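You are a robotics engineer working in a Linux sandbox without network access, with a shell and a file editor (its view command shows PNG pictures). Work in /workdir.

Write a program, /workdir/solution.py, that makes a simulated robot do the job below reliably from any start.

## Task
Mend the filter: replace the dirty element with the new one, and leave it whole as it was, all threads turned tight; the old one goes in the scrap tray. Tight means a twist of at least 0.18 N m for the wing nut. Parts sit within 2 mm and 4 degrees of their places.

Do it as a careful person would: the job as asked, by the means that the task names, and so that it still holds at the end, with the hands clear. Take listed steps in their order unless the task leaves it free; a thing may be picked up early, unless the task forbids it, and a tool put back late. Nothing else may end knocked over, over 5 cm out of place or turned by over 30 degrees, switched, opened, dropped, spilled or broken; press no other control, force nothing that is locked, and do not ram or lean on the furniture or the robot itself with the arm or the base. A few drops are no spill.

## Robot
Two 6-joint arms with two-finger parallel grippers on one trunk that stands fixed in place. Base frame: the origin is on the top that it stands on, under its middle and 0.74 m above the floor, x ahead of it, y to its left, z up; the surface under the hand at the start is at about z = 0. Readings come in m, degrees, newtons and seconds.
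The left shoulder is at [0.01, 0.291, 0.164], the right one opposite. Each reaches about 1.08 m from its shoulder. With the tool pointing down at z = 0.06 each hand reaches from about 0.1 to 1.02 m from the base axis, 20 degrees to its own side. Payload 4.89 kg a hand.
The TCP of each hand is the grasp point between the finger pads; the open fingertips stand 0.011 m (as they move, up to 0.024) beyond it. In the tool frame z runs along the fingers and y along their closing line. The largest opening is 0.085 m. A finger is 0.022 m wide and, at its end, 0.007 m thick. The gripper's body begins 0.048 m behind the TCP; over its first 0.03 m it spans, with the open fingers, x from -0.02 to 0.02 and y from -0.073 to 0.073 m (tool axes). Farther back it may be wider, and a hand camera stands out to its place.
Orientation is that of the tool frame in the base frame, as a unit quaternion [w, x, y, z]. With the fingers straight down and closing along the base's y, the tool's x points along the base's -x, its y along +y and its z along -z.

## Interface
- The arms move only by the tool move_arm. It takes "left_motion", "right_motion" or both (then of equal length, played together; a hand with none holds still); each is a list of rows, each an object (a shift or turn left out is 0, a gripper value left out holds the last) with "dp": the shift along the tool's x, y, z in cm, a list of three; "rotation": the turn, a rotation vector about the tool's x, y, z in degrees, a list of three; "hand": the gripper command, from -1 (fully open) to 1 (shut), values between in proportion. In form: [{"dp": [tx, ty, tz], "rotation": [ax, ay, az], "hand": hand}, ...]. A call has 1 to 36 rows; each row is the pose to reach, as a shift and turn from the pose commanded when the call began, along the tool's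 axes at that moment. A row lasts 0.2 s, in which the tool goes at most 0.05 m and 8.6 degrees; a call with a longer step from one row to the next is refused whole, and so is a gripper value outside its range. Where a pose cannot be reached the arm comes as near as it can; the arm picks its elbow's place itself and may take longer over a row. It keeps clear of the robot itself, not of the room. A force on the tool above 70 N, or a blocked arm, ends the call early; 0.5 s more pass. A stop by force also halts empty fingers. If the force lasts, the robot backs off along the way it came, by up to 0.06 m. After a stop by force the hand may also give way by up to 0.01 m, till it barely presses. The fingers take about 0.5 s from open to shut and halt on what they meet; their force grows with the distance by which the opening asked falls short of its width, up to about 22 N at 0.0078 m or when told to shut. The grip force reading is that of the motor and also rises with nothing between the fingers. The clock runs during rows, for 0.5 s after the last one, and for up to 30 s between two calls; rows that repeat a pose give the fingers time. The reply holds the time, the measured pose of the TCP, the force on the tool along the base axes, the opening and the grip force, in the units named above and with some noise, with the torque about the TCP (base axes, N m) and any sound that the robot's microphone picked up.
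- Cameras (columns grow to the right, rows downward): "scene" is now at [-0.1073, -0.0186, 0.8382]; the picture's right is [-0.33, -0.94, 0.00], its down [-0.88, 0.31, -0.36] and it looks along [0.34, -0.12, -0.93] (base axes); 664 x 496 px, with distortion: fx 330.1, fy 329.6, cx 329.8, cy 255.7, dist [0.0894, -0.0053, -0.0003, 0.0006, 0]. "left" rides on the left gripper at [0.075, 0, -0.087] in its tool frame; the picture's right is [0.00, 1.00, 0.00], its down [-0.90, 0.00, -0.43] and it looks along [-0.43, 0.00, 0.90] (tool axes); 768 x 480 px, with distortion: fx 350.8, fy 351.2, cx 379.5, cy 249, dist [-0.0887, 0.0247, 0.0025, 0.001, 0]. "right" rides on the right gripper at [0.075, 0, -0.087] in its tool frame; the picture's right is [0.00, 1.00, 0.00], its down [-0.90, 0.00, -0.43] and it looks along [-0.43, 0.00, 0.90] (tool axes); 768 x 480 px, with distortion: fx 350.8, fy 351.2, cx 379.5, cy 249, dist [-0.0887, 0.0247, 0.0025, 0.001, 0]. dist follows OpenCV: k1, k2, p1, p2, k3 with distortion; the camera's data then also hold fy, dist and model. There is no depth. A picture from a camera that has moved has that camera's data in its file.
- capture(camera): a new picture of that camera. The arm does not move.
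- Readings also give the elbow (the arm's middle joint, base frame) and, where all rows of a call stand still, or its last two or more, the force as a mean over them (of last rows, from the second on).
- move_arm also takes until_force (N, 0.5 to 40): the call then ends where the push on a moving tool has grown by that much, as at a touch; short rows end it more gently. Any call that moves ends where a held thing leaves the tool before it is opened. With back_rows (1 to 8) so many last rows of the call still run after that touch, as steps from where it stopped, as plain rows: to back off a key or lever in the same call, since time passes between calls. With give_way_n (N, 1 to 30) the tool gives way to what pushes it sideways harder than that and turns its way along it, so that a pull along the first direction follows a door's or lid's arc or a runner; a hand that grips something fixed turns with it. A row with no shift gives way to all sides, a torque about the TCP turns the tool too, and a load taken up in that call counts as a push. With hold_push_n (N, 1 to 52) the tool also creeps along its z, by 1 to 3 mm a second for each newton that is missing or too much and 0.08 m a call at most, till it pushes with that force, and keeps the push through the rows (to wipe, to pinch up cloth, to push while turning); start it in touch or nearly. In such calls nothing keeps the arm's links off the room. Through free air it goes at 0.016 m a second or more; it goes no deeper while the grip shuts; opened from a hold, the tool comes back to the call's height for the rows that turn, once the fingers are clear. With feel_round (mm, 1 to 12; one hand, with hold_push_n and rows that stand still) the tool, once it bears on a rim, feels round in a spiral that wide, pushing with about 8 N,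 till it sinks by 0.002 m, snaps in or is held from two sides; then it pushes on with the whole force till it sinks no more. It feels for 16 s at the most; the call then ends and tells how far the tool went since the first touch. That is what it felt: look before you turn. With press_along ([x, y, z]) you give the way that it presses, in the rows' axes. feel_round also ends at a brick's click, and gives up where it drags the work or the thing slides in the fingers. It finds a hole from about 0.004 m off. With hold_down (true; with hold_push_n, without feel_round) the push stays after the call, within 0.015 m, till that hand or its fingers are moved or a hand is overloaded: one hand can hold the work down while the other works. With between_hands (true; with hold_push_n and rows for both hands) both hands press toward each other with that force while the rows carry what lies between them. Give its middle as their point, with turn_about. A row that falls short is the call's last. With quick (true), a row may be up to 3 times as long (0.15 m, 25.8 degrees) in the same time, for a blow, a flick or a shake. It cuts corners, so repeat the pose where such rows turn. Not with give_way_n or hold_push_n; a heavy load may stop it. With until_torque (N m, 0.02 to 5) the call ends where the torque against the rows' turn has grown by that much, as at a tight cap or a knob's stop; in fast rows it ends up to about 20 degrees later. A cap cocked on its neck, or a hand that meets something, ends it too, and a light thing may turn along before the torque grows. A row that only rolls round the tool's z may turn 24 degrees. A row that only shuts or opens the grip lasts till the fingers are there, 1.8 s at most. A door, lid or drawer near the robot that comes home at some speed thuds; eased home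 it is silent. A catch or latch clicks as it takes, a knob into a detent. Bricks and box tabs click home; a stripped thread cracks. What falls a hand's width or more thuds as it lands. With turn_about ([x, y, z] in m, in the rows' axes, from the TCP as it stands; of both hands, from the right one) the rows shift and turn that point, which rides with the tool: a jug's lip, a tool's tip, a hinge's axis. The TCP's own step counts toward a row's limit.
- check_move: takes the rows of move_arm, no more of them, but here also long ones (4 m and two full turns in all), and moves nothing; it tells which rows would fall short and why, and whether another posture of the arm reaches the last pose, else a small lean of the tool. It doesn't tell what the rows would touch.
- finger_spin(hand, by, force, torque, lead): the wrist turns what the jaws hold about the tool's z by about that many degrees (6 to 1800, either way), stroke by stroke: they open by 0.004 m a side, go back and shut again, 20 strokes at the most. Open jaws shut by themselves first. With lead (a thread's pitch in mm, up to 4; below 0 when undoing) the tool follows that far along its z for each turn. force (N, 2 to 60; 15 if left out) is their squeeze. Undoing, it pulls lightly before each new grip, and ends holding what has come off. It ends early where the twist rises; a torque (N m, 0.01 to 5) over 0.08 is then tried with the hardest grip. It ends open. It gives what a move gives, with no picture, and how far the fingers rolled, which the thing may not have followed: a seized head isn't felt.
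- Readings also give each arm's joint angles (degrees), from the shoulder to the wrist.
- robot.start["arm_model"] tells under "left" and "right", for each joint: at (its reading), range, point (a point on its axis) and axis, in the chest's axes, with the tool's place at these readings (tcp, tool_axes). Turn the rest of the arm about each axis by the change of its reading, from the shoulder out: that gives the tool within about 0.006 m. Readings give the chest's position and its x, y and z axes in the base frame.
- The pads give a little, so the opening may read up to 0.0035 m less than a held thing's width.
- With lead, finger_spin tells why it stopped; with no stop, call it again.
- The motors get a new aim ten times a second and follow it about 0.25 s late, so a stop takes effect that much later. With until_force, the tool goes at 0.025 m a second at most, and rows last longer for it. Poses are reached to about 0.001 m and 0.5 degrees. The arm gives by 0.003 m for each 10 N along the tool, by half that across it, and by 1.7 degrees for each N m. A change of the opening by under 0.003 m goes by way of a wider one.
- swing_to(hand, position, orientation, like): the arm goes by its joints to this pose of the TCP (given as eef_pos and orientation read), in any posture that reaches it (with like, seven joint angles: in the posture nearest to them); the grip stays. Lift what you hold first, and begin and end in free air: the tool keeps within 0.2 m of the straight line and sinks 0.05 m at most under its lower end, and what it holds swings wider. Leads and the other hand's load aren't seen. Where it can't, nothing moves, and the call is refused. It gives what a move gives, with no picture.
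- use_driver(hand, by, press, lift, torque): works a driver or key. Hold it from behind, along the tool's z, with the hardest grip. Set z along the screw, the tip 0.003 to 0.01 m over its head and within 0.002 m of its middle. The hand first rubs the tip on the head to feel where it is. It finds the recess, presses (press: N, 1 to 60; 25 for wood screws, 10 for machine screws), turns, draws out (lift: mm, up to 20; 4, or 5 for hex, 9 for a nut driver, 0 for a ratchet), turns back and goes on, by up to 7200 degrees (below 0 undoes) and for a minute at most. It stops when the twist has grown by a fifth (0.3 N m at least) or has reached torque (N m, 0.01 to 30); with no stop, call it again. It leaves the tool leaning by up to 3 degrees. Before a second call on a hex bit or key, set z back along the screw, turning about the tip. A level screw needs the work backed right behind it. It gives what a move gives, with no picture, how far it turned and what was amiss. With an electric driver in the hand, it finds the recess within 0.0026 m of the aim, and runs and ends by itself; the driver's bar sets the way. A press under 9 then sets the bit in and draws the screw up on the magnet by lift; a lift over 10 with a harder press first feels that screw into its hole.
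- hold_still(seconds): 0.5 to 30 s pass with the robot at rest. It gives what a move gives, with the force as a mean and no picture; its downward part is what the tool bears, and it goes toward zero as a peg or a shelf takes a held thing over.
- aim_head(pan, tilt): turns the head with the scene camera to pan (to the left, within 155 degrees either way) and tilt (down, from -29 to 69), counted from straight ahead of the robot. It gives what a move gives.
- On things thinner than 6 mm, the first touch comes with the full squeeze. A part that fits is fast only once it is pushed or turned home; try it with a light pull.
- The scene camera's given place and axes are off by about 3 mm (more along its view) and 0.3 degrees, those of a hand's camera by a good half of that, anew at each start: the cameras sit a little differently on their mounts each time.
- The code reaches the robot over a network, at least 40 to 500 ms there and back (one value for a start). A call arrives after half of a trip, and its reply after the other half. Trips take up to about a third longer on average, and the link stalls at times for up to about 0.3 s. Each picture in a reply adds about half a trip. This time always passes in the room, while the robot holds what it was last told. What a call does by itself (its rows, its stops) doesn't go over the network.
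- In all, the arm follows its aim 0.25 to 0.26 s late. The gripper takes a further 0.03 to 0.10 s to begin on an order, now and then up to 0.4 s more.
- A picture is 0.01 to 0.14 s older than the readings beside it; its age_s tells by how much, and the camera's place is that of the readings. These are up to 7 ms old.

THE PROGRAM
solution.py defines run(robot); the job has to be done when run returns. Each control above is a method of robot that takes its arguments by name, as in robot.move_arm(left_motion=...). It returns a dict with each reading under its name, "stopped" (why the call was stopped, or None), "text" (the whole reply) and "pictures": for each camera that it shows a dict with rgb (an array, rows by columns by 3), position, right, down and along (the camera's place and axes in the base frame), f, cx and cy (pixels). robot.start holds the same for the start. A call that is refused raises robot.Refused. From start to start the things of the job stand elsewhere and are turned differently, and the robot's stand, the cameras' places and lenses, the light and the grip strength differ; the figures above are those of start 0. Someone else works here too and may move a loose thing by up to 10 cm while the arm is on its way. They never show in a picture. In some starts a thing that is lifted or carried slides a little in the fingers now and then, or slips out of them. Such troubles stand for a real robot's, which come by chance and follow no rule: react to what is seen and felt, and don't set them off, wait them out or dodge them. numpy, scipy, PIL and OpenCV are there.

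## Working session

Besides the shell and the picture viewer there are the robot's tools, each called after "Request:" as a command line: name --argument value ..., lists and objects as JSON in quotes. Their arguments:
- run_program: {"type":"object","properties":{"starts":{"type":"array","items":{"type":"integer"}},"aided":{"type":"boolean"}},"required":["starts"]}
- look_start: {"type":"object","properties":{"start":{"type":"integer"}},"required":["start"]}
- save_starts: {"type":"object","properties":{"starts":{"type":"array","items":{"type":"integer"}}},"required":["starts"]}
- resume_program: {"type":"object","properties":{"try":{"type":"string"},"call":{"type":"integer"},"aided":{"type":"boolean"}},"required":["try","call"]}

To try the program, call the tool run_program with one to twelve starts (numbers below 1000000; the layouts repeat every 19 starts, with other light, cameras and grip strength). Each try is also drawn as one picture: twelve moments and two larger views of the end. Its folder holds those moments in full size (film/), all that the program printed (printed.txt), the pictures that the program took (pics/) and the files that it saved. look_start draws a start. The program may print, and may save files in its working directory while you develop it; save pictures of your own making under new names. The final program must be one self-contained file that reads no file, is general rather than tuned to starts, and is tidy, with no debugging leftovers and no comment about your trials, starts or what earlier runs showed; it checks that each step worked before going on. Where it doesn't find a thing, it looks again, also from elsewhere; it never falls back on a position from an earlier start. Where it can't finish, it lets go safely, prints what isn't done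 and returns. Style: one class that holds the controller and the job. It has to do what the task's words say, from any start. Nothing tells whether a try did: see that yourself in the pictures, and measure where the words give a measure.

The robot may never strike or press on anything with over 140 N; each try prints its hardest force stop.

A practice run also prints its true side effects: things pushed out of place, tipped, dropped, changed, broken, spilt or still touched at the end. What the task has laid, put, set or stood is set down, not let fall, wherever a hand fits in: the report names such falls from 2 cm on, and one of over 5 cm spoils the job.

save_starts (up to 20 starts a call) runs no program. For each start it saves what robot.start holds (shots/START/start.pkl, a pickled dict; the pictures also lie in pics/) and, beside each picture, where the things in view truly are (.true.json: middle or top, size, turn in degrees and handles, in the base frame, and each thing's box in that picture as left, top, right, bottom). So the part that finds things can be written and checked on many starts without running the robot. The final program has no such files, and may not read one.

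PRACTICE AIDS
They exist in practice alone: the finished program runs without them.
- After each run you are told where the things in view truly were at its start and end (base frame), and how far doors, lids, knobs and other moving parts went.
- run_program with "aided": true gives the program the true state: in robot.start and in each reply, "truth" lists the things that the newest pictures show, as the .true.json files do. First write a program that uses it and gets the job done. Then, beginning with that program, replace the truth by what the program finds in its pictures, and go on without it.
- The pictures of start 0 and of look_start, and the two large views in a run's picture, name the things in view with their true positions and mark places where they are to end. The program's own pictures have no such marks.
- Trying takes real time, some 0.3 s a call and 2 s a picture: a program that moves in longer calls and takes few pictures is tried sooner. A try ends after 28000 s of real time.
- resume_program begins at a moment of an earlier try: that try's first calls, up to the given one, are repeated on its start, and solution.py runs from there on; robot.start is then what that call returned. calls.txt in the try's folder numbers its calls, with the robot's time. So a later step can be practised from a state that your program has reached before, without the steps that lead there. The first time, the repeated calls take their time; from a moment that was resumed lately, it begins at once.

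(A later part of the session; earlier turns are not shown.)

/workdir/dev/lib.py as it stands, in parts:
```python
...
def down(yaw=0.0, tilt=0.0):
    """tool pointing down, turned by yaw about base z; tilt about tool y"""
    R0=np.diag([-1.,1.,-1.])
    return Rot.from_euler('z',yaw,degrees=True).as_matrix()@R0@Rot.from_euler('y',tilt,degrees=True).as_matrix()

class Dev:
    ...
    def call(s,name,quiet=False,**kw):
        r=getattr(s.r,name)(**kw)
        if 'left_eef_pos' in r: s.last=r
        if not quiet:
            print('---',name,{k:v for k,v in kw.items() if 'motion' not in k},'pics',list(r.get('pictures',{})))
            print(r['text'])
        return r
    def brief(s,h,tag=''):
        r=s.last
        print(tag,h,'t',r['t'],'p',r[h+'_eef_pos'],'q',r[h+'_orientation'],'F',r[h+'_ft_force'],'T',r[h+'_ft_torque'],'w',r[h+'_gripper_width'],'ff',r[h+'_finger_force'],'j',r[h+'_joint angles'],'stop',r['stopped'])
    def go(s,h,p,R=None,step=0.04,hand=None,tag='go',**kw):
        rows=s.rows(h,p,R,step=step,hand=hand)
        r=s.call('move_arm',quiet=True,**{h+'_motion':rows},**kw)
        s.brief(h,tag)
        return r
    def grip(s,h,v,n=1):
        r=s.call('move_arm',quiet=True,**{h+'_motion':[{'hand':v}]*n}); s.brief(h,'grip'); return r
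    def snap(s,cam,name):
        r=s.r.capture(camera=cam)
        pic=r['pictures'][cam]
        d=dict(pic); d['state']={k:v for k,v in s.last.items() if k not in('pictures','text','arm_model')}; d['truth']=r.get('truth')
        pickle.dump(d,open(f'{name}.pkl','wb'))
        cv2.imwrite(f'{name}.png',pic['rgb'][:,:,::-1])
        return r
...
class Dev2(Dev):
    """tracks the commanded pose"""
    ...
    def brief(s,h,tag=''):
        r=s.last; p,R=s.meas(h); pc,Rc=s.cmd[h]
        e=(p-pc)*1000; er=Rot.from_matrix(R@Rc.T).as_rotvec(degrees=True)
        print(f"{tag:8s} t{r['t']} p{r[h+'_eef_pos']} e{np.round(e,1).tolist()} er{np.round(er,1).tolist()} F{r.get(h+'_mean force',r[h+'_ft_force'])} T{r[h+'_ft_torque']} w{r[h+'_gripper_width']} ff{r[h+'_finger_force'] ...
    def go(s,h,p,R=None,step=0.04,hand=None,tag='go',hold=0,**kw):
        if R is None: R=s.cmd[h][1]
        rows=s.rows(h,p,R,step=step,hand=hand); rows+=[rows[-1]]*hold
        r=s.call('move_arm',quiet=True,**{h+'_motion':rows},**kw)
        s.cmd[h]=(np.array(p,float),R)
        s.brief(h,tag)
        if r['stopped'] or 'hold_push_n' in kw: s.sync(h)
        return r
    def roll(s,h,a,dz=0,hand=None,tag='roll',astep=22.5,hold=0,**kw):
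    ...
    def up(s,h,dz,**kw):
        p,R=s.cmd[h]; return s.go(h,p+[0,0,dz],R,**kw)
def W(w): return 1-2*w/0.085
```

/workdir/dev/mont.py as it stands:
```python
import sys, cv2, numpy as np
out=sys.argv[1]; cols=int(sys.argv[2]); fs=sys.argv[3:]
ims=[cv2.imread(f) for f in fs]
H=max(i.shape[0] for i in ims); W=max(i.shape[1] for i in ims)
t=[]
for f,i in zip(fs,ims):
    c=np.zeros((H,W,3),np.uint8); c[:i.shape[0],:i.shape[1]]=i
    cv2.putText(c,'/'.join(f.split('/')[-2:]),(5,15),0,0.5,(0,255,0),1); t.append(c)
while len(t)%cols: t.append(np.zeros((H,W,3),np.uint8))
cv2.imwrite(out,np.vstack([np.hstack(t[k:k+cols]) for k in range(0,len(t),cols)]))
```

```bash
cd /workdir; R=$(ls -d runs/* | tail -1); cut -c1-190 $R/printed.txt | (head -36; echo ...; tail -22)
```

```text
go       t1.0 p[0.4183, 0.4475, 0.4001] e[-0.5, -0.6, 0.1] er[0.1, -0.2, 0.0] F[0.3, -0.1, 0.8] T[0.0, -0.02, 0.0] w0.0852 ff0.1 j6 -26.3  
go       t1.7 p[0.4745, -0.003, 0.3996] e[-0.3, -0.1, -0.4] er[0.0, 0.0, 0.0] F[0.0, -0.3, 0.5] T[0.02, 0.01, 0.0] w0.0854 ff0.1 j6 32.0  
go       t4.1 p[0.3597, 0.8013, 0.3996] e[-0.3, 1.3, -0.4] er[-0.3, 0.1, 0.2] F[-0.5, 1.0, 0.4] T[-0.02, 0.01, -0.01] w0.0852 ff0.1 j6 -27.7  
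go       t7.0 p[0.1012, 0.9808, 0.3997] e[1.2, 0.8, -0.3] er[-0.2, 0.2, -0.2] F[0.0, -0.9, 0.0] T[0.01, 0.0, -0.01] w0.0852 ff0.0 j6 -9.5  
[0.0574, 0.4821, 0.5842] [-99.4, 8.0, 0.0, 73.7, 81.6, 90.3, -9.5]
go       t9.2 p[0.1843, 0.0999, 0.3993] e[-0.7, -0.1, -0.7] er[-0.1, -0.2, 0.0] F[0.5, -0.2, -0.5] T[0.02, -0.03, 0.04] w0.0854 ff0.1 j6 62.2  
go       t12.1 p[0.1854, 0.1003, 0.1995] e[0.4, 0.3, -0.5] er[-0.3, 0.2, -0.0] F[-0.3, 0.1, -0.2] T[0.0, 0.0, 0.0] w0.0854 ff0.1 j6 151.9  
go       t13.1 p[0.1852, 0.1002, 0.1401] e[0.2, 0.2, 0.1] er[0.0, 0.0, 0.1] F[-0.3, 0.7, 0.5] T[-0.01, 0.03, 0.0] w0.0551 ff0.0 j6 151.9  
go       t13.8 p[0.1853, 0.0996, 0.1267] e[0.3, -0.4, -0.8] er[0.2, 0.0, 0.1] F[0.2, 1.2, -0.5] T[-0.02, 0.0, -0.01] w0.0551 ff0.2 j6 151.8  
grip     t15.0 p[0.1849, 0.0996, 0.1269] e[-0.1, -0.4, -0.6] er[0.1, 0.1, 0.1] F[-0.9, -0.1, 0.19] T[0.0, 0.02, 0.0] w0.0041 ff21.0 j6 151.9  
roll     t17.6 p[0.1851, 0.1005, 0.1277] e[0.1, 0.5, -0.4] er[-0.0, 0.2, -0.3] F[-0.53, -0.24, 0.24] T[-0.03, 0.03, 0.04] w0.0041 ff21.0 j6 -27.8  
pull     t18.9 p[0.1851, 0.1005, 0.1277] e[0.1, 0.5, -1.9] er[-0.0, 0.2, -0.3] F[0.62, 0.94, -5.89] T[0.03, 0.03, -0.01] w0.0041 ff20.6 j6 -27.8  
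{'name': 'wing nut', 'centre': [0.185, 0.1, 0.102], 'size': [0.042, 0.018, 0.023], 'yaw': 90.0, 'tilt': 0, 'foot_top_z': [0.091, 0.113]}
go       t20.6 p[0.1851, 0.1005, 0.1277] e[0.1, 0.5, -0.4] er[-0.0, 0.2, -0.3] F[-0.2, 0.8, -0.4] T[-0.01, -0.02, -0.04] w0.0041 ff20.6 j6 -27.8  
grip     t22.4 p[0.1852, 0.1002, 0.128] e[0.2, 0.2, -0.1] er[0.1, 0.1, 0.2] F[0.15, 0.11, -0.29] T[0.0, -0.03, 0.0] w0.0551 ff0.0 j6 -28.3  
roll     t24.6 p[0.1854, 0.1003, 0.128] e[0.4, 0.3, -0.1] er[-0.2, 0.1, -0.4] F[0.1, 0.4, 0.2] T[0.02, -0.03, 0.03] w0.0555 ff0.1 j6 152.3  
go       t25.4 p[0.1854, 0.1003, 0.128] e[0.4, 0.3, -0.1] er[-0.2, -0.0, -0.1] F[-0.01, 0.08, -0.18] T[0.03, 0.02, 0.0] w0.0555 ff0.0 j6 152.1  
grip     t26.7 p[0.185, 0.1003, 0.128] e[0.0, 0.3, -0.1] er[-0.2, -0.0, -0.1] F[-0.52, -0.03, 0.12] T[0.0, 0.0, -0.06] w0.0041 ff20.7 j6 152.1  
roll     t29.3 p[0.185, 0.0997, 0.1286] e[0.0, -0.3, -0.1] er[0.2, 0.1, -0.2] F[0.6, -0.31, 0.17] T[-0.06, -0.02, 0.0] w0.0041 ff20.5 j6 -28.0  
pull     t30.6 p[0.185, 0.0997, 0.1286] e[0.0, -0.3, -1.6] er[0.2, 0.1, -0.2] F[0.26, 0.39, -2.94] T[-0.01, -0.02, 0.02] w0.0041 ff21.0 j6 -27.9  
go       t31.4 p[0.185, 0.0997, 0.1286] e[0.0, -0.3, -0.1] er[0.2, 0.1, -0.2] F[0.0, -0.2, 0.2] T[-0.04, 0.0, -0.02] w0.0041 ff21.0 j6 -27.9  
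grip     t32.6 p[0.185, 0.0998, 0.1286] e[0.0, -0.2, -0.1] er[0.2, 0.1, -0.2] F[-0.15, -0.45, 0.04] T[0.0, 0.0, 0.0] w0.0551 ff0.1 j6 -27.9  
roll     t34.7 p[0.1852, 0.1004, 0.1285] e[0.2, 0.4, -0.2] er[0.0, -0.2, -0.2] F[-0.5, -0.2, 0.9] T[0.0, 0.02, 0.02] w0.0551 ff0.0 j6 152.2  
go       t35.5 p[0.1852, 0.1003, 0.1285] e[0.2, 0.3, -0.2] er[0.0, -0.2, 0.1] F[-0.16, 0.06, 0.19] T[-0.02, 0.02, 0.0] w0.0551 ff0.1 j6 151.9  
grip     t36.6 p[0.1849, 0.1003, 0.1284] e[-0.1, 0.3, -0.3] er[0.0, -0.2, 0.1] F[-0.33, -0.15, -0.02] T[0.02, 0.02, 0.0] w0.004 ff20.8 j6 151.9  
roll     t39.2 p[0.1851, 0.0997, 0.1289] e[0.1, -0.3, -0.5] er[-0.0, 0.2, -0.2] F[0.44, 0.06, 0.25] T[0.06, -0.02, -0.02] w0.004 ff19.8 j6 -28.0  
pull     t40.5 p[0.1851, 0.0997, 0.1289] e[0.1, -0.3, -2.0] er[-0.0, 0.2, -0.2] F[0.53, 0.55, -5.71] T[0.01, 0.0, 0.0] w0.004 ff20.7 j6 -27.9  
go       t41.3 p[0.1851, 0.0997, 0.1289] e[0.1, -0.3, -0.5] er[-0.0, 0.2, -0.2] F[-0.6, -1.3, 0.3] T[-0.04, 0.02, -0.04] w0.004 ff21.0 j6 -27.9  
grip     t42.5 p[0.1851, 0.0998, 0.1291] e[0.1, -0.2, -0.3] er[-0.0, 0.2, -0.2] F[0.24, -0.23, -0.07] T[-0.04, 0.01, -0.02] w0.0553 ff0.0 j6 -27.9  
roll     t44.6 p[0.1851, 0.1002, 0.1293] e[0.1, 0.2, -0.1] er[-0.2, -0.0, -0.2] F[1.0, 0.0, -0.1] T[-0.01, 0.02, 0.0] w0.0553 ff0.1 j6 152.1  
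go       t45.4 p[0.1851, 0.1002, 0.1293] e[0.1, 0.2, -0.1] er[-0.2, -0.0, -0.0] F[0.07, 0.1, -0.15] T[0.0, 0.0, 0.0] w0.0553 ff0.0 j6 152.0  
grip     t46.5 p[0.185, 0.1002, 0.1293] e[0.0, 0.2, -0.1] er[-0.1, 0.1, -0.0] F[0.05, 0.05, -0.21] T[-0.04, -0.03, -0.02] w0.004 ff20.6 j6 152.0  
roll     t49.1 p[0.1852, 0.0997, 0.13] e[0.2, -0.3, 0.0] er[0.2, 0.0, 0.2] F[0.29, 0.09, -0.07] T[0.03, -0.02, 0.01] w0.004 ff20.8 j6 -28.2  
pull     t50.5 p[0.1852, 0.0997, 0.13] e[0.2, -0.3, -1.5] er[0.2, 0.0, 0.2] F[0.22, 0.58, -2.84] T[0.04, -0.01, 0.0] w0.004 ff20.4 j6 -28.2  
go       t51.2 p[0.1852, 0.0997, 0.13] e[0.2, -0.3, 0.0] er[0.2, 0.0, 0.2] F[-0.5, -1.1, 0.6] T[-0.01, 0.03, 0.0] w0.004 ff20.6 j6 -28.2  
grip     t52.6 p[0.1852, 0.0996, 0.13] e[0.2, -0.4, 0.0] er[0.2, 0.0, -0.0] F[0.08, -0.11, 0.07] T[0.01, 0.01, -0.01] w0.055 ff0.0 j6 -28.1  
...
roll     t120.4 p[0.185, 0.0998, 0.1336] e[0.0, -0.2, -0.8] er[0.2, 0.0, 0.2] F[-0.04, -0.26, 0.11] T[0.04, -0.01, 0.01] w0.0041 ff20.5 j6 -28.2  
pull     t121.7 p[0.185, 0.0998, 0.1336] e[0.0, -0.2, -2.3] er[0.1, -0.1, 0.1] F[0.33, 0.65, -5.98] T[0.03, -0.02, -0.04] w0.0041 ff20.5 j6 -28.2  
go       t122.5 p[0.185, 0.0998, 0.1336] e[0.0, -0.2, -0.8] er[0.1, -0.1, 0.1] F[0.0, -0.9, -3.5] T[0.01, 0.0, 0.02] w0.0041 ff20.9 j6 -28.2  
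grip     t123.7 p[0.1852, 0.1002, 0.1341] e[0.2, 0.2, -0.3] er[0.2, 0.0, 0.1] F[-0.17, -0.14, -0.4] T[0.01, -0.03, 0.01] w0.0553 ff0.0 j6 -28.2  
roll     t125.8 p[0.1847, 0.1002, 0.1339] e[-0.3, 0.2, -0.5] er[-0.1, -0.1, -0.3] F[0.2, -0.3, 0.7] T[0.01, 0.0, -0.07] w0.0553 ff0.0 j6 152.4  
go       t126.6 p[0.1847, 0.1002, 0.134] e[-0.3, 0.2, -0.4] er[-0.1, -0.1, -0.0] F[-0.32, -0.32, -0.16] T[0.0, -0.02, 0.02] w0.0553 ff0.1 j6 152.1  
grip     t127.7 p[0.1849, 0.1002, 0.134] e[-0.1, 0.2, -0.4] er[-0.1, -0.2, -0.0] F[0.51, 0.24, 0.39] T[0.0, -0.05, 0.01] w0.0038 ff20.8 j6 152.1  
roll     t130.3 p[0.185, 0.0998, 0.1346] e[0.0, -0.2, -0.4] er[0.2, 0.0, -0.2] F[0.46, -0.45, 0.06] T[0.02, -0.05, 0.02] w0.0038 ff20.1 j6 -28.0  
pull     t131.7 p[0.1849, 0.0999, 0.1349] e[-0.1, -0.1, -1.6] er[0.2, 0.0, -0.2] F[-0.04, 0.25, -3.07] T[0.01, 0.02, -0.01] w0.0038 ff20.5 j6 -27.9  
go       t132.4 p[0.1849, 0.0999, 0.1348] e[-0.1, -0.1, -0.2] er[0.2, 0.0, -0.2] F[0.2, -0.9, 0.9] T[-0.01, 0.01, -0.02] w0.0038 ff20.2 j6 -27.9  
grip     t133.4 p[0.185, 0.1, 0.1349] e[0.0, 0.0, -0.1] er[0.2, 0.0, -0.2] F[-0.12, -0.23, 0.15] T[0.0, 0.02, 0.03] w0.0552 ff0.1 j6 -27.9  
roll     t135.6 p[0.1852, 0.1001, 0.1347] e[0.2, 0.1, -0.3] er[0.1, -0.1, -0.3] F[0.5, 0.0, -0.7] T[0.01, 0.02, 0.0] w0.0552 ff0.1 j6 152.3  
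go       t136.4 p[0.1852, 0.1001, 0.1346] e[0.2, 0.1, -0.4] er[0.1, -0.1, -0.2] F[-0.09, -0.03, 0.08] T[0.02, 0.03, -0.03] w0.0552 ff0.1 j6 152.0  
grip     t137.6 p[0.1849, 0.1001, 0.1347] e[-0.1, 0.1, -0.3] er[0.2, 0.0, -0.2] F[-0.6, -0.28, 0.2] T[0.03, 0.03, -0.03] w0.0041 ff20.7 j6 152.0  
roll     t140.2 p[0.185, 0.1002, 0.1351] e[0.0, 0.2, -0.5] er[0.1, 0.1, -0.2] F[0.03, -0.11, 0.19] T[0.04, 0.0, 0.01] w0.0041 ff20.6 j6 -27.9  
pull     t141.5 p[0.1851, 0.1001, 0.1368] e[0.1, 0.1, -0.3] er[0.1, 0.1, -0.2] F[-0.2, -0.01, 0.03] T[0.02, 0.05, -0.01] w0.0041 ff20.7 j6 -27.9  
{'name': 'wing nut', 'centre': [0.185, 0.1, 0.111], 'size': [0.042, 0.018, 0.023], 'yaw': 90.0, 'tilt': 0, 'foot_top_z': [0.1, 0.122]}
strokes 12
go       t143.0 p[0.1849, 0.1002, 0.1416] e[-0.1, 0.2, -0.5] er[0.1, 0.1, -0.2] F[-0.04, 0.15, -0.3] T[0.01, 0.0, 0.05] w0.0041 ff20.6 j6 -27.9  
{'name': 'wing nut', 'centre': [0.185, 0.1, 0.116], 'size': [0.042, 0.018, 0.023], 'yaw': 90.0, 'tilt': 0, 'foot_top_z': [0.104, 0.127]}
go       t144.5 p[0.1851, 0.1003, 0.1612] e[0.1, 0.3, -0.9] er[0.1, 0.1, -0.2] F[0.13, -0.05, -0.19] T[0.0, 0.01, 0.01] w0.0041 ff20.8 j6 -27.9  
{'name': 'wing nut', 'centre': [0.185, 0.1, 0.135], 'size': [0.042, 0.018, 0.023], 'yaw': 90.0, 'tilt': 0, 'foot_top_z': [0.124, 0.147]}
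```

```bash
cd /workdir; tail -3 runs/004_start1/calls.txt; cat > dev/e4.py <<'E'
def run(robot):
    d=Dev2(robot); h='right'
    c=np.array([0.185,0.1]); e=np.array([0.31,0.202]); tr=np.array([0.186,-0.133]); ns=np.array([0.30,-0.02]); bs=np.array([0.31,0.085])
    P=lambda xy,z:[xy[0],xy[1],z]
    def T(name,n):
        r=d.snap(h,name); print('   TRUE',name,[(o['name'],o['centre'],o['yaw'],o['tilt'],o['foot_top_z']) for o in r['truth'] if o['name'] in n])
    d.go(h,P(c,0.16),down(0)); T('c0',['wing nut'])
    d.go(h,P(ns,0.16),down(0)); d.go(h,P(ns,0.045),down(0)); T('c1',['wing nut'])
    d.go(h,P(ns,0.030),down(0),until_force=3,step=0.002,tag='touch')
    d.grip(h,W(0.05)); d.go(h,P(ns,0.06),down(0),hand=-1); T('c2',['wing nut'])
    d.go(h,P(ns,0.15),down(0)); d.go(h,P(c,0.15),down(0)); T('c3',['filter bowl'])
    d.go(h,P(c,0.08),down(0)); T('c4',['filter bowl']); d.grip(h,1); T('c5',['filter bowl'])
    d.go(h,P(c,0.09),down(0),hold=3); d.go(h,P(c,0.165),down(0),hold=3); T('c6',['filter bowl','dirty element'])
    d.go(h,P(bs,0.165),down(0)); d.go(h,P(bs,0.056),down(0)); d.go(h,P(bs,0.044),down(0),until_force=4,step=0.002,tag='touch')
    d.grip(h,-1); d.go(h,P(bs,0.10),down(0)); T('c7',['filter bowl'])
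    d.go(h,P(bs,0.15),down(0)); d.go(h,P(c,0.15),down(0)); T('d0',['dirty element'])
    d.go(h,P(c,0.07),down(0)); T('d1',['dirty element']); d.grip(h,1); T('d2',['dirty element'])
    d.go(h,P(c,0.08),down(0),hold=3); d.go(h,P(c,0.155),down(0),hold=3); T('d3',['dirty element'])
    d.go(h,P(tr,0.155),down(0)); d.go(h,P(tr,0.052),down(0)); d.go(h,P(tr,0.036),down(0),until_force=4,step=0.002,tag='touch')
    d.grip(h,W(0.06)); d.go(h,P(tr,0.15),down(0));  T('d4',['dirty element'])
    d.go(h,P(c,0.15),down(0),hand=-1); T('d5',[])
    d.go(h,P(c,0.2),down(90)); d.go(h,[c[0],c[1]-0.02,0.12],down(90,-45)); d.snap(h,'d6'); d.go(h,P(c,0.2),down(90));d.go(h,P(c,0.2),down(0))
    d.go(h,P(e,0.15),down(0)); d.go(h,P(e,0.04),down(0)); d.grip(h,1); T('e0',['new element'])
    d.go(h,P(e,0.15),down(0)); d.go(h,P(c,0.15),down(0)); T('e1',['new element'])
    d.go(h,P(c,0.064),down(0),until_force=5,tag='ins'); T('e2',['new element'])
    d.grip(h,-1); d.go(h,P(c,0.15),down(0)); T('e3',['new element'])
    d.go(h,P(bs,0.15),down(0)); d.go(h,P(bs,0.05),down(0)); d.grip(h,1); T('f0',['filter bowl'])
    d.go(h,P(bs,0.16),down(0)); d.go(h,P(c,0.16),down(0)); 
    d.go(h,P(c,0.074),down(0),until_force=5,tag='ins'); T('f1',['filter bowl'])
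    d.grip(h,-1); d.go(h,P(c,0.15),down(0)); T('f2',['filter bowl'])
    d.go(h,P(ns,0.15),down(0),hand=W(0.04)); d.go(h,P(ns,0.037),down(0)); d.grip(h,1); T('g0',['wing nut'])
    d.go(h,P(ns,0.15),down(0)); d.go(h,P(c,0.15),down(90)); T('g1',['wing nut'])
E
cat dev/lib.py dev/e4.py > solution.py
```

```text
101 143.1 s capture
102 144.5 s move_arm
103 144.6 s capture
```

Request:
resume_program --try "runs/004_start1" --call 102 --aided true

```text
start 1: the program ran to its end; ended at 228 s after 78 calls; force stops 0; side effects: of nut is still touched; picture: runs/005_start1/film.png
truly, at the start (base frame, m): new element middle [0.31, 0.202, 0.023], turned 136.0 degrees; filter bowl middle [0.185, 0.1, 0.06], turned -90.0 degrees; wing nut middle [0.185, 0.1, 0.101], turned -90.0 degrees; scrap tray top [0.186, -0.133, 0.004], turned -53.0 degrees; leaflet middle [0.491, 0.103, 0.133], turned -87.0 degrees
truly, at the end (base frame, m): new element middle [0.185, 0.1, 0.059], turned 137.0 degrees; filter bowl middle [0.186, 0.1, 0.06], turned -90.0 degrees; wing nut middle [0.185, 0.099, 0.125], turned 90.0 degrees; dirty element middle [0.187, -0.133, 0.027], turned -90.0 degrees; scrap tray top [0.186, -0.133, 0.004], turned -53.0 degrees; scrap tray middle [0.186, -0.133, 0.013], turned -53.0 degrees; leaflet middle [0.491, 0.103, 0.133], turned -87.0 degrees
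, 0.5, -0.2] F[-0.1, 0.5, -0.3] T[-0.01, -0.02, -0.01] w0.0852 ff0.2 j6 49.9  
go       t209.2 p[0.3098, 0.0849, 0.049] e[-0.2, -0.1, -1.0] er[-0.3, 0.3, -0.2] F[-0.6, 0.6, 0.0] T[-0.02, 0.0, 0.01] w0.0852 ff0.0 j6 50.1  
grip     t210.8 p[0.3098, 0.0849, 0.0493] e[-0.2, -0.1, -0.7] er[-0.3, 0.2, -0.2] F[-0.3, 0.3, 0.04] T[0.01, 0.01, -0.01] w0.0579 ff23.9 j6 50.1  
   TRUE f0 [('filter bowl', [0.311, 0.085, 0.03], -90.0, 0, [0.0, 0.06])]
go       t212.1 p[0.3098, 0.0844, 0.1598] e[-0.2, -0.6, -0.2] er[-0.1, 0.1, -0.2] F[-0.1, 0.1, -1.3] T[-0.02, -0.01, -0.01] w0.0579 ff23.6 j6 50.0  
go       t213.5 p[0.1847, 0.1003, 0.1599] e[-0.3, 0.3, -0.1] er[-0.1, 0.0, -0.2] F[0.1, 0.6, -0.9] T[-0.02, 0.03, 0.02] w0.0579 ff23.3 j6 62.2  
ins      t217.6 p[0.1844, 0.1003, 0.0786] e[-0.6, 0.3, 4.6] er[-0.1, 0.1, -0.2] F[-0.6, -0.1, 0.2] T[0.04, -0.01, -0.02] w0.0579 ff23.6 j6 62.2 stopped in row 3 (right hand): the force on the tool changed by as much as was asked; the commanded pose now lies on the row's line, as far along as the tool got [('stopped in row 3 (right hand)', "the force on the tool changed by as much as was asked; the commanded pose now lies on the row's line, as far along as the tool got")]
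   TRUE f1 [('filter bowl', [0.186, 0.1, 0.06], -90.0, 0, [0.03, 0.09])]
grip     t218.7 p[0.1844, 0.1003, 0.0785] e[0.0, 0.0, -0.1] er[0.0, 0.0, 0.0] F[0.15, 0.04, 0.02] T[0.01, 0.02, 0.0] w0.0849 ff0.0 j6 62.2  
go       t219.7 p[0.1853, 0.0994, 0.1499] e[0.3, -0.6, -0.1] er[0.1, 0.0, 0.3] F[0.3, 0.9, -0.9] T[0.0, 0.0, 0.03] w0.0849 ff0.1 j6 61.6  
   TRUE f2 [('filter bowl', [0.186, 0.1, 0.06], -90.0, 0, [0.03, 0.09])]
go       t221.4 p[0.3009, -0.0201, 0.1508] e[0.9, -0.1, 0.8] er[0.2, 0.1, 0.5] F[-0.9, -0.8, 0.1] T[-0.02, 0.0, -0.01] w0.0403 ff0.0 j6 41.8  
go       t222.5 p[0.3014, -0.0192, 0.0368] e[1.4, 0.8, -0.2] er[-0.1, 0.0, 0.3] F[1.0, 0.7, 0.7] T[0.0, 0.01, 0.03] w0.0403 ff0.1 j6 41.9  
grip     t223.5 p[0.3013, -0.0192, 0.0366] e[1.3, 0.8, -0.4] er[-0.1, 0.0, 0.3] F[0.04, 0.15, -0.05] T[0.02, 0.0, -0.02] w0.0039 ff20.5 j6 41.9  
   TRUE g0 [('wing nut', [0.3, -0.019, 0.012], 0.0, 1, [0.0, 0.023])]
go       t224.8 p[0.3004, -0.0188, 0.1509] e[0.4, 1.2, 0.9] er[-0.1, 0.0, 0.3] F[0.2, -0.6, 0.9] T[0.01, 0.02, 0.02] w0.0039 ff20.6 j6 42.1  
go       t227.7 p[0.1847, 0.0995, 0.1497] e[-0.3, -0.5, -0.3] er[0.2, 0.1, 0.3] F[-0.9, -0.4, -1.4] T[0.03, 0.0, -0.02] w0.0039 ff20.2 j6 -28.4  
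   TRUE g1 [('wing nut', [0.185, 0.099, 0.125], 90.0, 1, [0.113, 0.136])]
```

```bash
cd /workdir; R=runs/005_start1; grep -E "TRUE|touch|ins|grip" $R/printed.txt | cut -c1-170; python3 dev/mont.py tmp/m.png 3 $R/{c0,c2,c5,c6,c7,d0,d2,d3,d4}.png;  python3 dev/mont.py tmp/m2.png 3 $R/{d5,d6,e0,e1,e2,e3,f0,f2,g1}.png
```

```text
   TRUE c0 [('wing nut', [0.185, 0.1, 0.134], 0.0, 0, [0.123, 0.146])]
   TRUE c1 [('wing nut', [0.3, -0.019, 0.02], 0.0, 0, [0.009, 0.032])]
touch    t149.3 p[0.2999, -0.0206, 0.0372] e[-0.1, -0.6, 7.2] er[-0.2, -0.1, 0.3] F[0.3, 0.6, 0.9] T[0.0, -0.01, -0.01] w0.004 ff20.2 j6 42.1 stopped in row 6 (right hand
grip     t150.4 p[0.3001, -0.0198, 0.0371] e[0.2, 0.8, -0.1] er[0.1, 0.0, 0.0] F[-0.08, 0.23, 0.24] T[-0.01, -0.01, 0.03] w0.0497 ff0.1 j6 42.1  
   TRUE c2 [('wing nut', [0.3, -0.021, 0.011], 0.0, 0, [0.0, 0.023])]
   TRUE c3 [('filter bowl', [0.185, 0.1, 0.06], -90.0, 0, [0.03, 0.09])]
   TRUE c4 [('filter bowl', [0.185, 0.1, 0.06], -90.0, 0, [0.03, 0.09])]
grip     t156.7 p[0.1849, 0.1009, 0.0801] e[-0.1, 0.9, 0.1] er[0.0, 0.2, -0.2] F[0.0, -0.11, 0.17] T[-0.04, -0.01, 0.0] w0.0581 ff23.7 j6 62.1  
   TRUE c5 [('filter bowl', [0.185, 0.101, 0.06], -90.0, 0, [0.03, 0.09])]
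   TRUE c6 [('filter bowl', [0.186, 0.101, 0.145], -90.0, 0, [0.115, 0.175]), ('dirty element', [0.185, 0.1, 0.059], -90.0, 0, [0.036, 0.081])]
touch    t164.0 p[0.3115, 0.0851, 0.0498] e[1.5, 0.1, 5.8] er[0.1, 0.2, -0.2] F[-0.1, -1.4, -0.6] T[-0.02, -0.04, -0.03] w0.0581 ff23.8 j6 49.9 stopped in row 6 (right ha
grip     t165.0 p[0.3115, 0.0851, 0.0498] e[0.0, 0.0, 0.0] er[0.0, 0.0, 0.0] F[-0.31, 0.01, 0.07] T[0.01, 0.01, -0.02] w0.0852 ff0.0 j6 49.9  
   TRUE c7 [('filter bowl', [0.311, 0.085, 0.03], -90.0, 0, [0.0, 0.06])]
   TRUE d0 [('dirty element', [0.185, 0.1, 0.059], -90.0, 0, [0.036, 0.081])]
   TRUE d1 [('dirty element', [0.185, 0.1, 0.059], -90.0, 0, [0.036, 0.081])]
grip     t171.3 p[0.1836, 0.1001, 0.0696] e[-1.4, 0.1, -0.4] er[0.0, -0.1, -0.2] F[0.0, -0.17, 0.13] T[-0.03, 0.0, -0.03] w0.0445 ff23.6 j6 62.4  
   TRUE d2 [('dirty element', [0.185, 0.1, 0.059], -90.0, 0, [0.036, 0.081])]
   TRUE d3 [('dirty element', [0.186, 0.1, 0.144], -90.0, 0, [0.121, 0.166])]
touch    t179.8 p[0.1859, -0.1325, 0.0375] e[-0.1, 0.5, 1.5] er[0.0, -0.1, -0.2] F[0.1, -0.8, -0.9] T[-0.05, -0.01, 0.0] w0.0445 ff23.7 j6 41.4 stopped in row 8 (right ha
grip     t180.7 p[0.1859, -0.1325, 0.0375] e[0.0, 0.0, 0.0] er[0.0, 0.0, 0.0] F[0.01, 0.24, -0.18] T[-0.02, 0.02, -0.03] w0.0602 ff0.0 j6 41.4  
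   TRUE d4 [('dirty element', [0.187, -0.133, 0.027], -90.0, 0, [0.004, 0.049])]
   TRUE d5 []
grip     t197.8 p[0.3092, 0.2011, 0.0394] e[-0.8, -0.9, -0.6] er[0.0, -0.1, 0.2] F[-0.07, -0.09, 0.01] T[-0.04, 0.01, -0.03] w0.0447 ff23.3 j6 56.3  
   TRUE e0 [('new element', [0.31, 0.201, 0.023], 136.0, 0, [0.0, 0.045])]
   TRUE e1 [('new element', [0.184, 0.099, 0.133], 136.0, 0, [0.11, 0.155])]
ins      t204.4 p[0.1839, 0.0996, 0.0846] e[-1.1, -0.4, 20.6] er[0.1, -0.1, 0.2] F[0.2, -0.1, 0.6] T[0.03, -0.01, 0.01] w0.0447 ff23.6 j6 61.7 stopped in row 3 (right han
   TRUE e2 [('new element', [0.185, 0.1, 0.068], 136.0, 0, [0.045, 0.09])]
grip     t205.5 p[0.1829, 0.0986, 0.0845] e[-1.0, -1.0, -0.1] er[0.0, 0.0, 0.0] F[0.03, 0.16, 0.13] T[-0.02, -0.01, -0.01] w0.0852 ff0.1 j6 61.8  
   TRUE e3 [('new element', [0.185, 0.1, 0.059], 137.0, 0, [0.036, 0.081])]
grip     t210.8 p[0.3098, 0.0849, 0.0493] e[-0.2, -0.1, -0.7] er[-0.3, 0.2, -0.2] F[-0.3, 0.3, 0.04] T[0.01, 0.01, -0.01] w0.0579 ff23.9 j6 50.1  
   TRUE f0 [('filter bowl', [0.311, 0.085, 0.03], -90.0, 0, [0.0, 0.06])]
ins      t217.6 p[0.1844, 0.1003, 0.0786] e[-0.6, 0.3, 4.6] er[-0.1, 0.1, -0.2] F[-0.6, -0.1, 0.2] T[0.04, -0.01, -0.02] w0.0579 ff23.6 j6 62.2 stopped in row 3 (right ha
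   TRUE f1 [('filter bowl', [0.186, 0.1, 0.06], -90.0, 0, [0.03, 0.09])]
grip     t218.7 p[0.1844, 0.1003, 0.0785] e[0.0, 0.0, -0.1] er[0.0, 0.0, 0.0] F[0.15, 0.04, 0.02] T[0.01, 0.02, 0.0] w0.0849 ff0.0 j6 62.2  
   TRUE f2 [('filter bowl', [0.186, 0.1, 0.06], -90.0, 0, [0.03, 0.09])]
grip     t223.5 p[0.3013, -0.0192, 0.0366] e[1.3, 0.8, -0.4] er[-0.1, 0.0, 0.3] F[0.04, 0.15, -0.05] T[0.02, 0.0, -0.02] w0.0039 ff20.5 j6 41.9  
   TRUE g0 [('wing nut', [0.3, -0.019, 0.012], 0.0, 1, [0.0, 0.023])]
   TRUE g1 [('wing nut', [0.185, 0.099, 0.125], 90.0, 1, [0.113, 0.136])]
```

View /workdir/tmp/m.png

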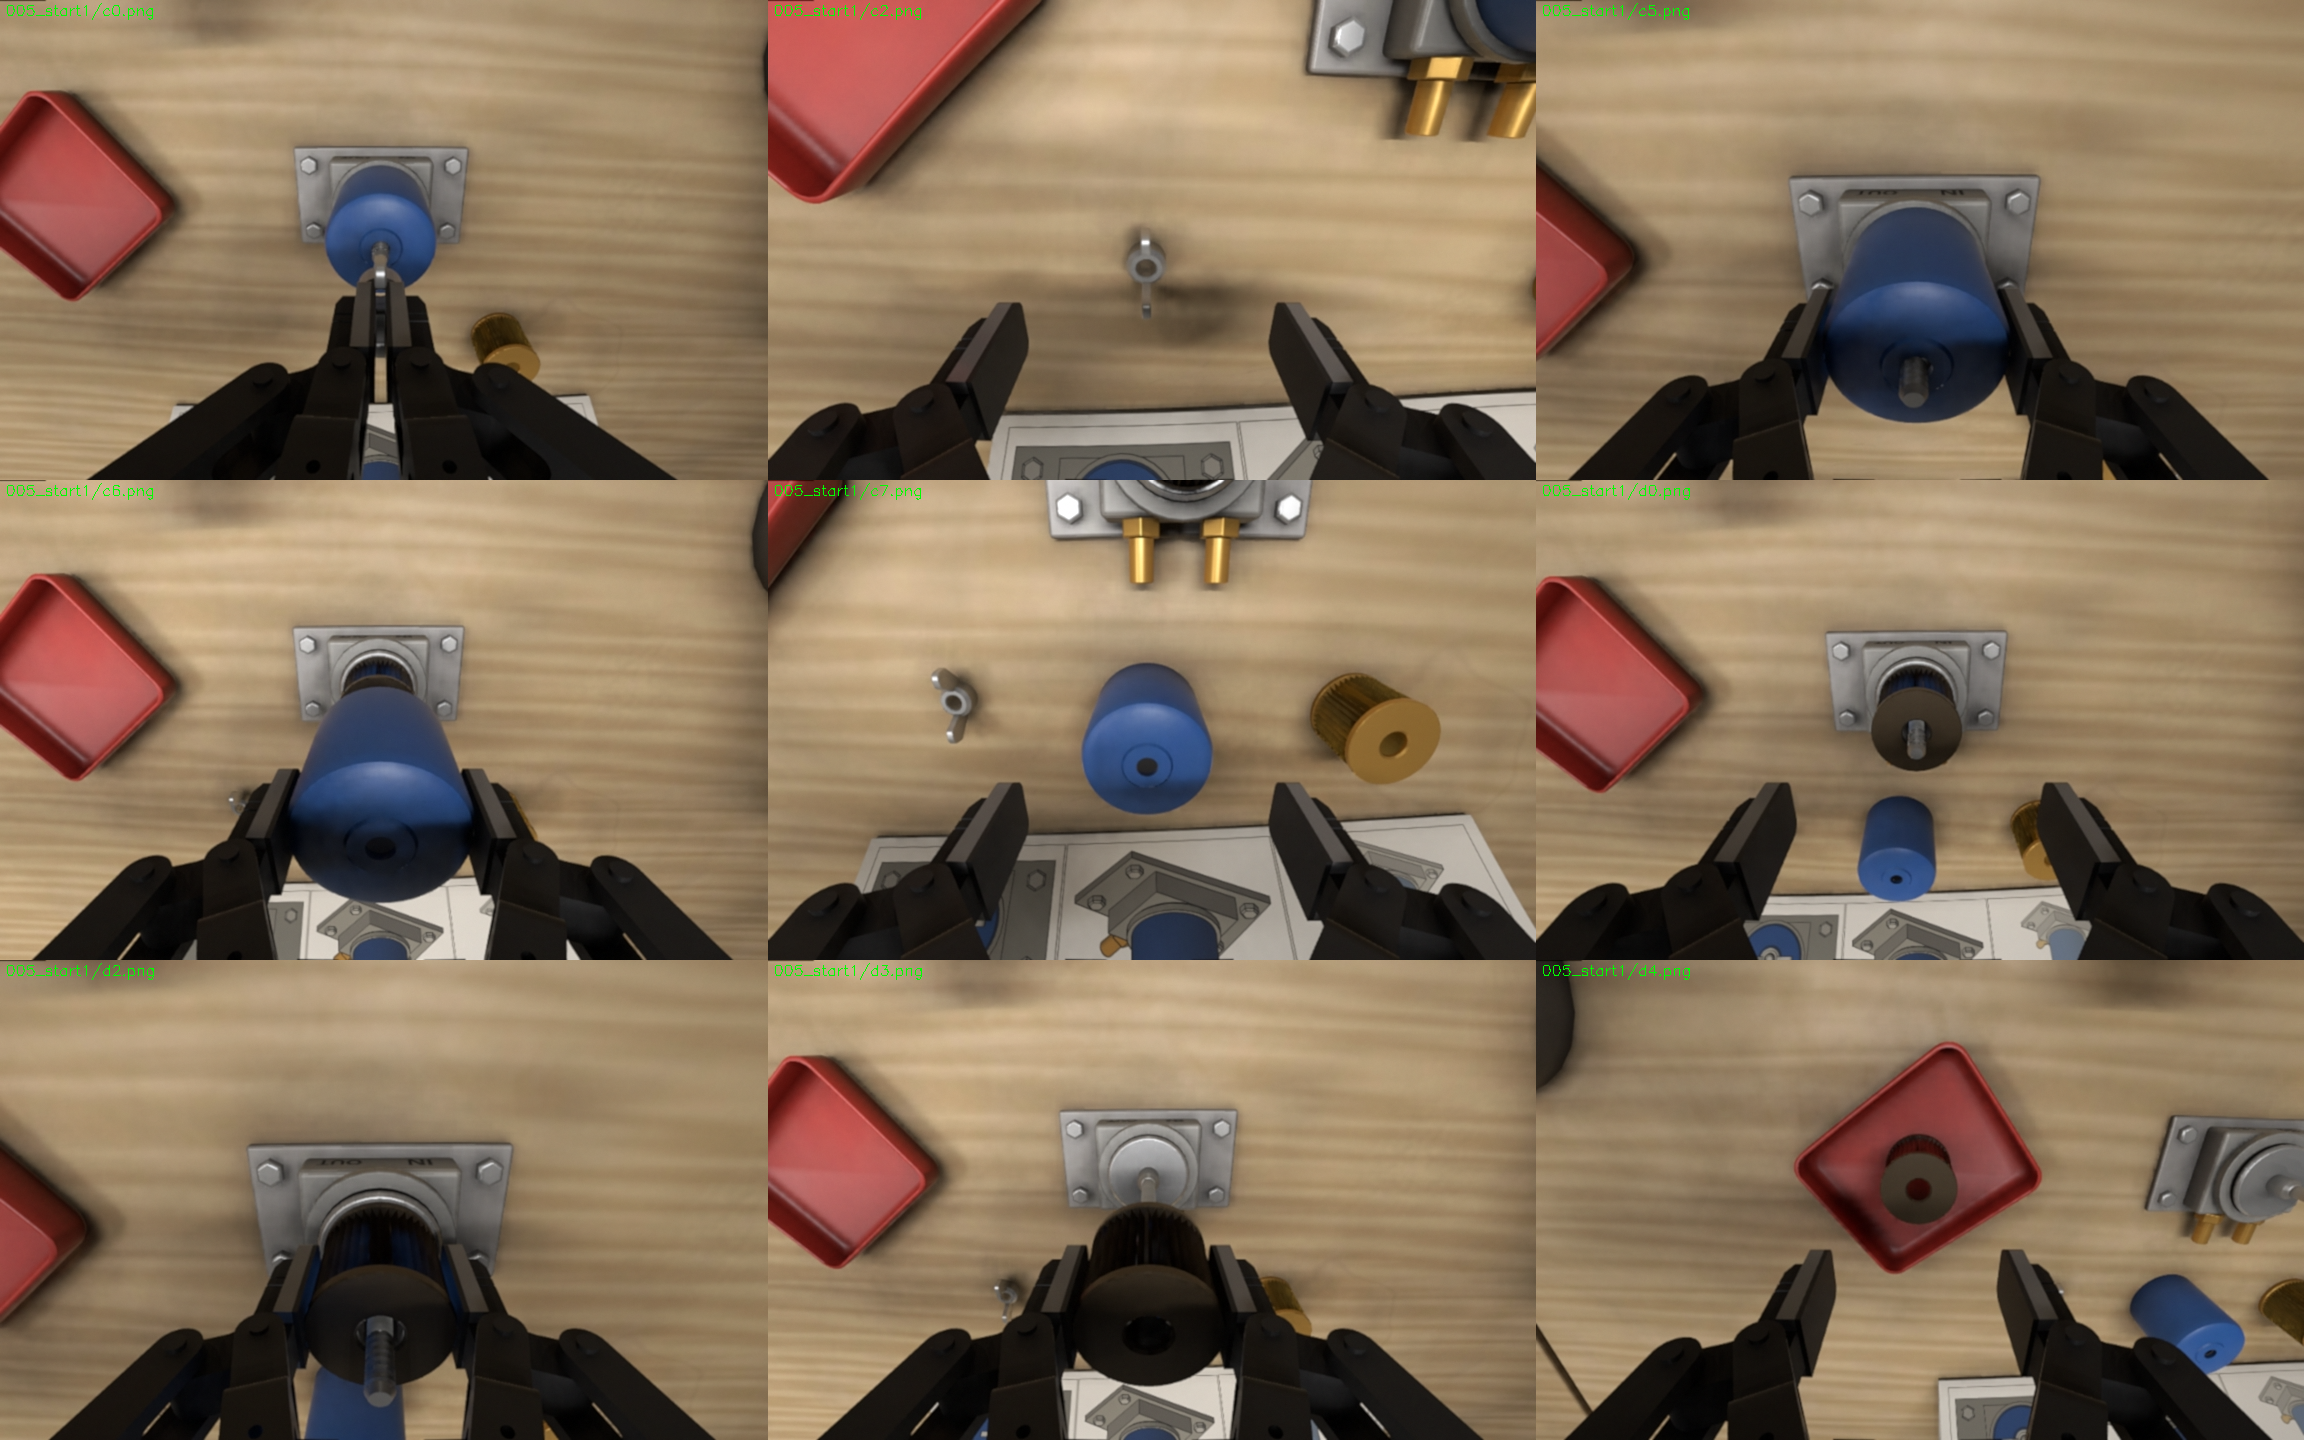

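View /workdir/tmp/m2.png

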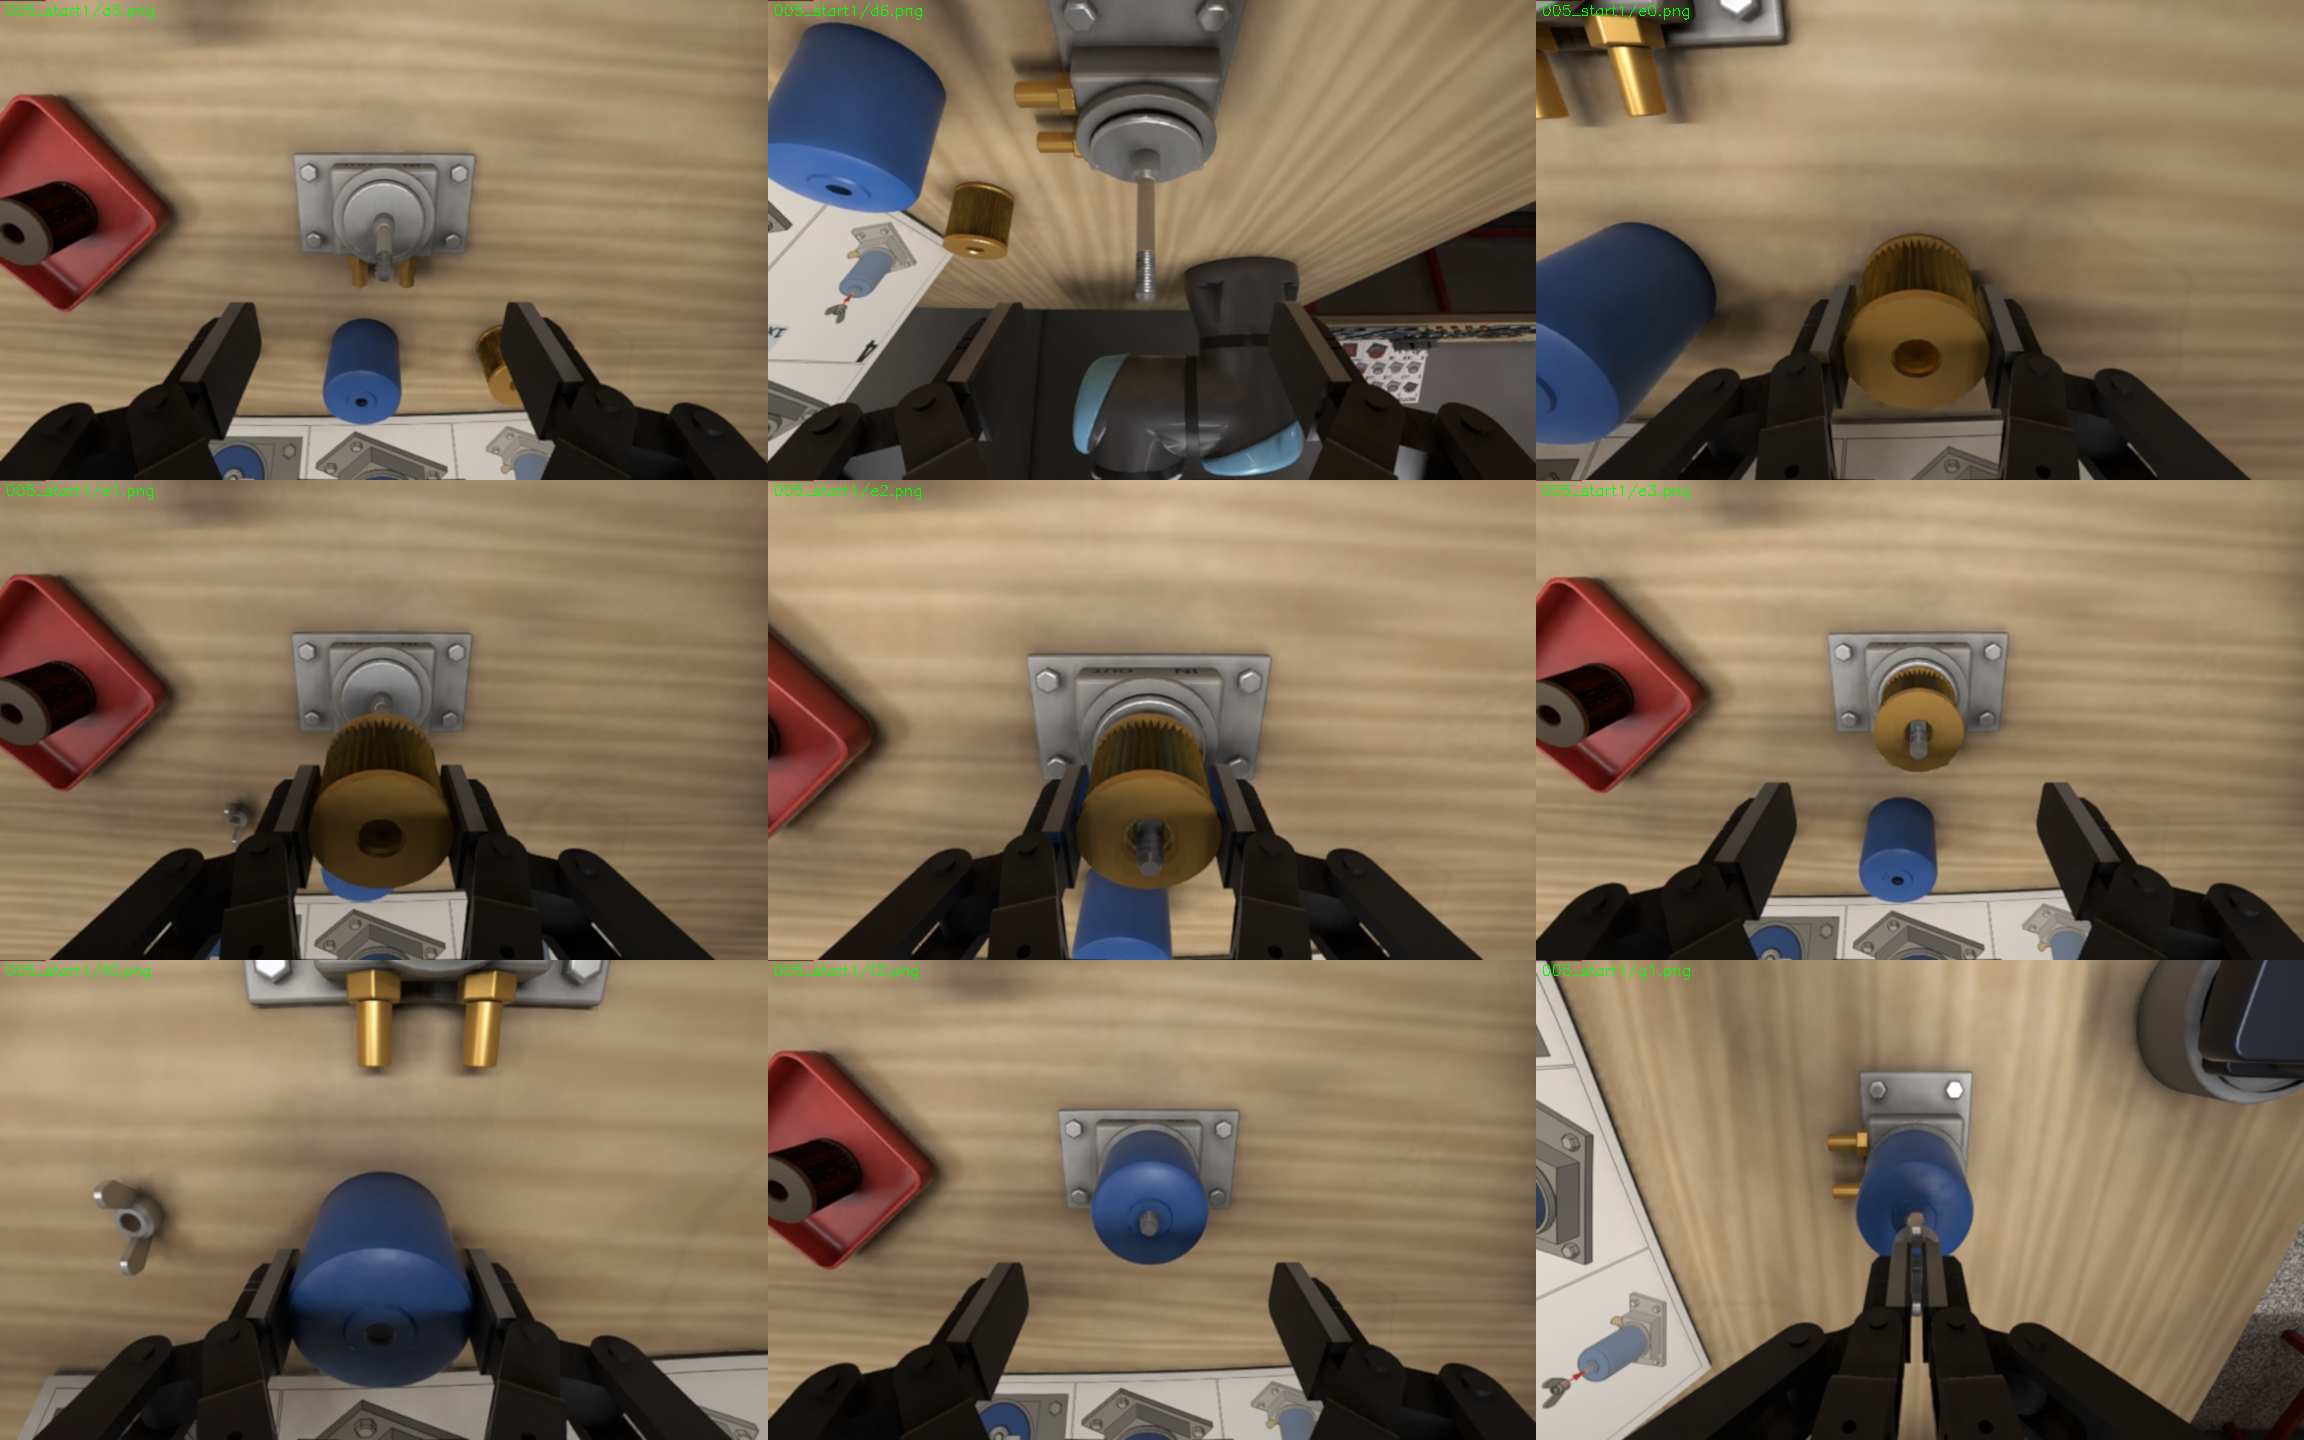

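```bash
cd /workdir; tail -2 runs/005_start1/calls.txt; cat > dev/e5.py <<'E'
def run(robot):
    d=Dev2(robot); h='right'
    c=np.array([0.185,0.1])
    P=lambda xy,z:[xy[0],xy[1],z]
    def T(name,n):
        r=d.snap(h,name); print('   TRUE',name,[(o['name'],o['centre'],o['yaw'],o['tilt'],o['foot_top_z']) for o in r['truth'] if o['name'] in n])
    d.go(h,P(c,0.142),down(90),hold=2); 
    d.go(h,P(c,0.130),down(90),until_force=3,step=0.001,tag='touch'); T('a',['wing nut'])
    d.call('hold_still',seconds=0.5,quiet=True); d.brief(h)
    for k in range(20):
        r=d.roll(h,180,dz=0.000625+(0.0008 if k==0 else 0),hold=2,until_torque=0.1,astep=15)
        if r['stopped']: break
        if k<3:
            d.up(h,0.002,hold=3,tag='pull'); T('t%d'%k,['wing nut']); d.up(h,-0.002)
        d.grip(h,W(0.055))
        d.roll(h,-180)
        d.grip(h,1)
    T('z',['wing nut'])
    for k in range(8):
        d.roll(h,2,hold=4)
        if abs(d.last[h+'_ft_torque'][2])>0.35: break
    T('z2',['wing nut'])
    d.grip(h,W(0.055)); d.up(h,0.05); T('z3',['wing nut'])
E
cat dev/lib.py dev/e5.py > solution.py
```

```text
179 227.7 s move_arm
180 227.8 s capture
```

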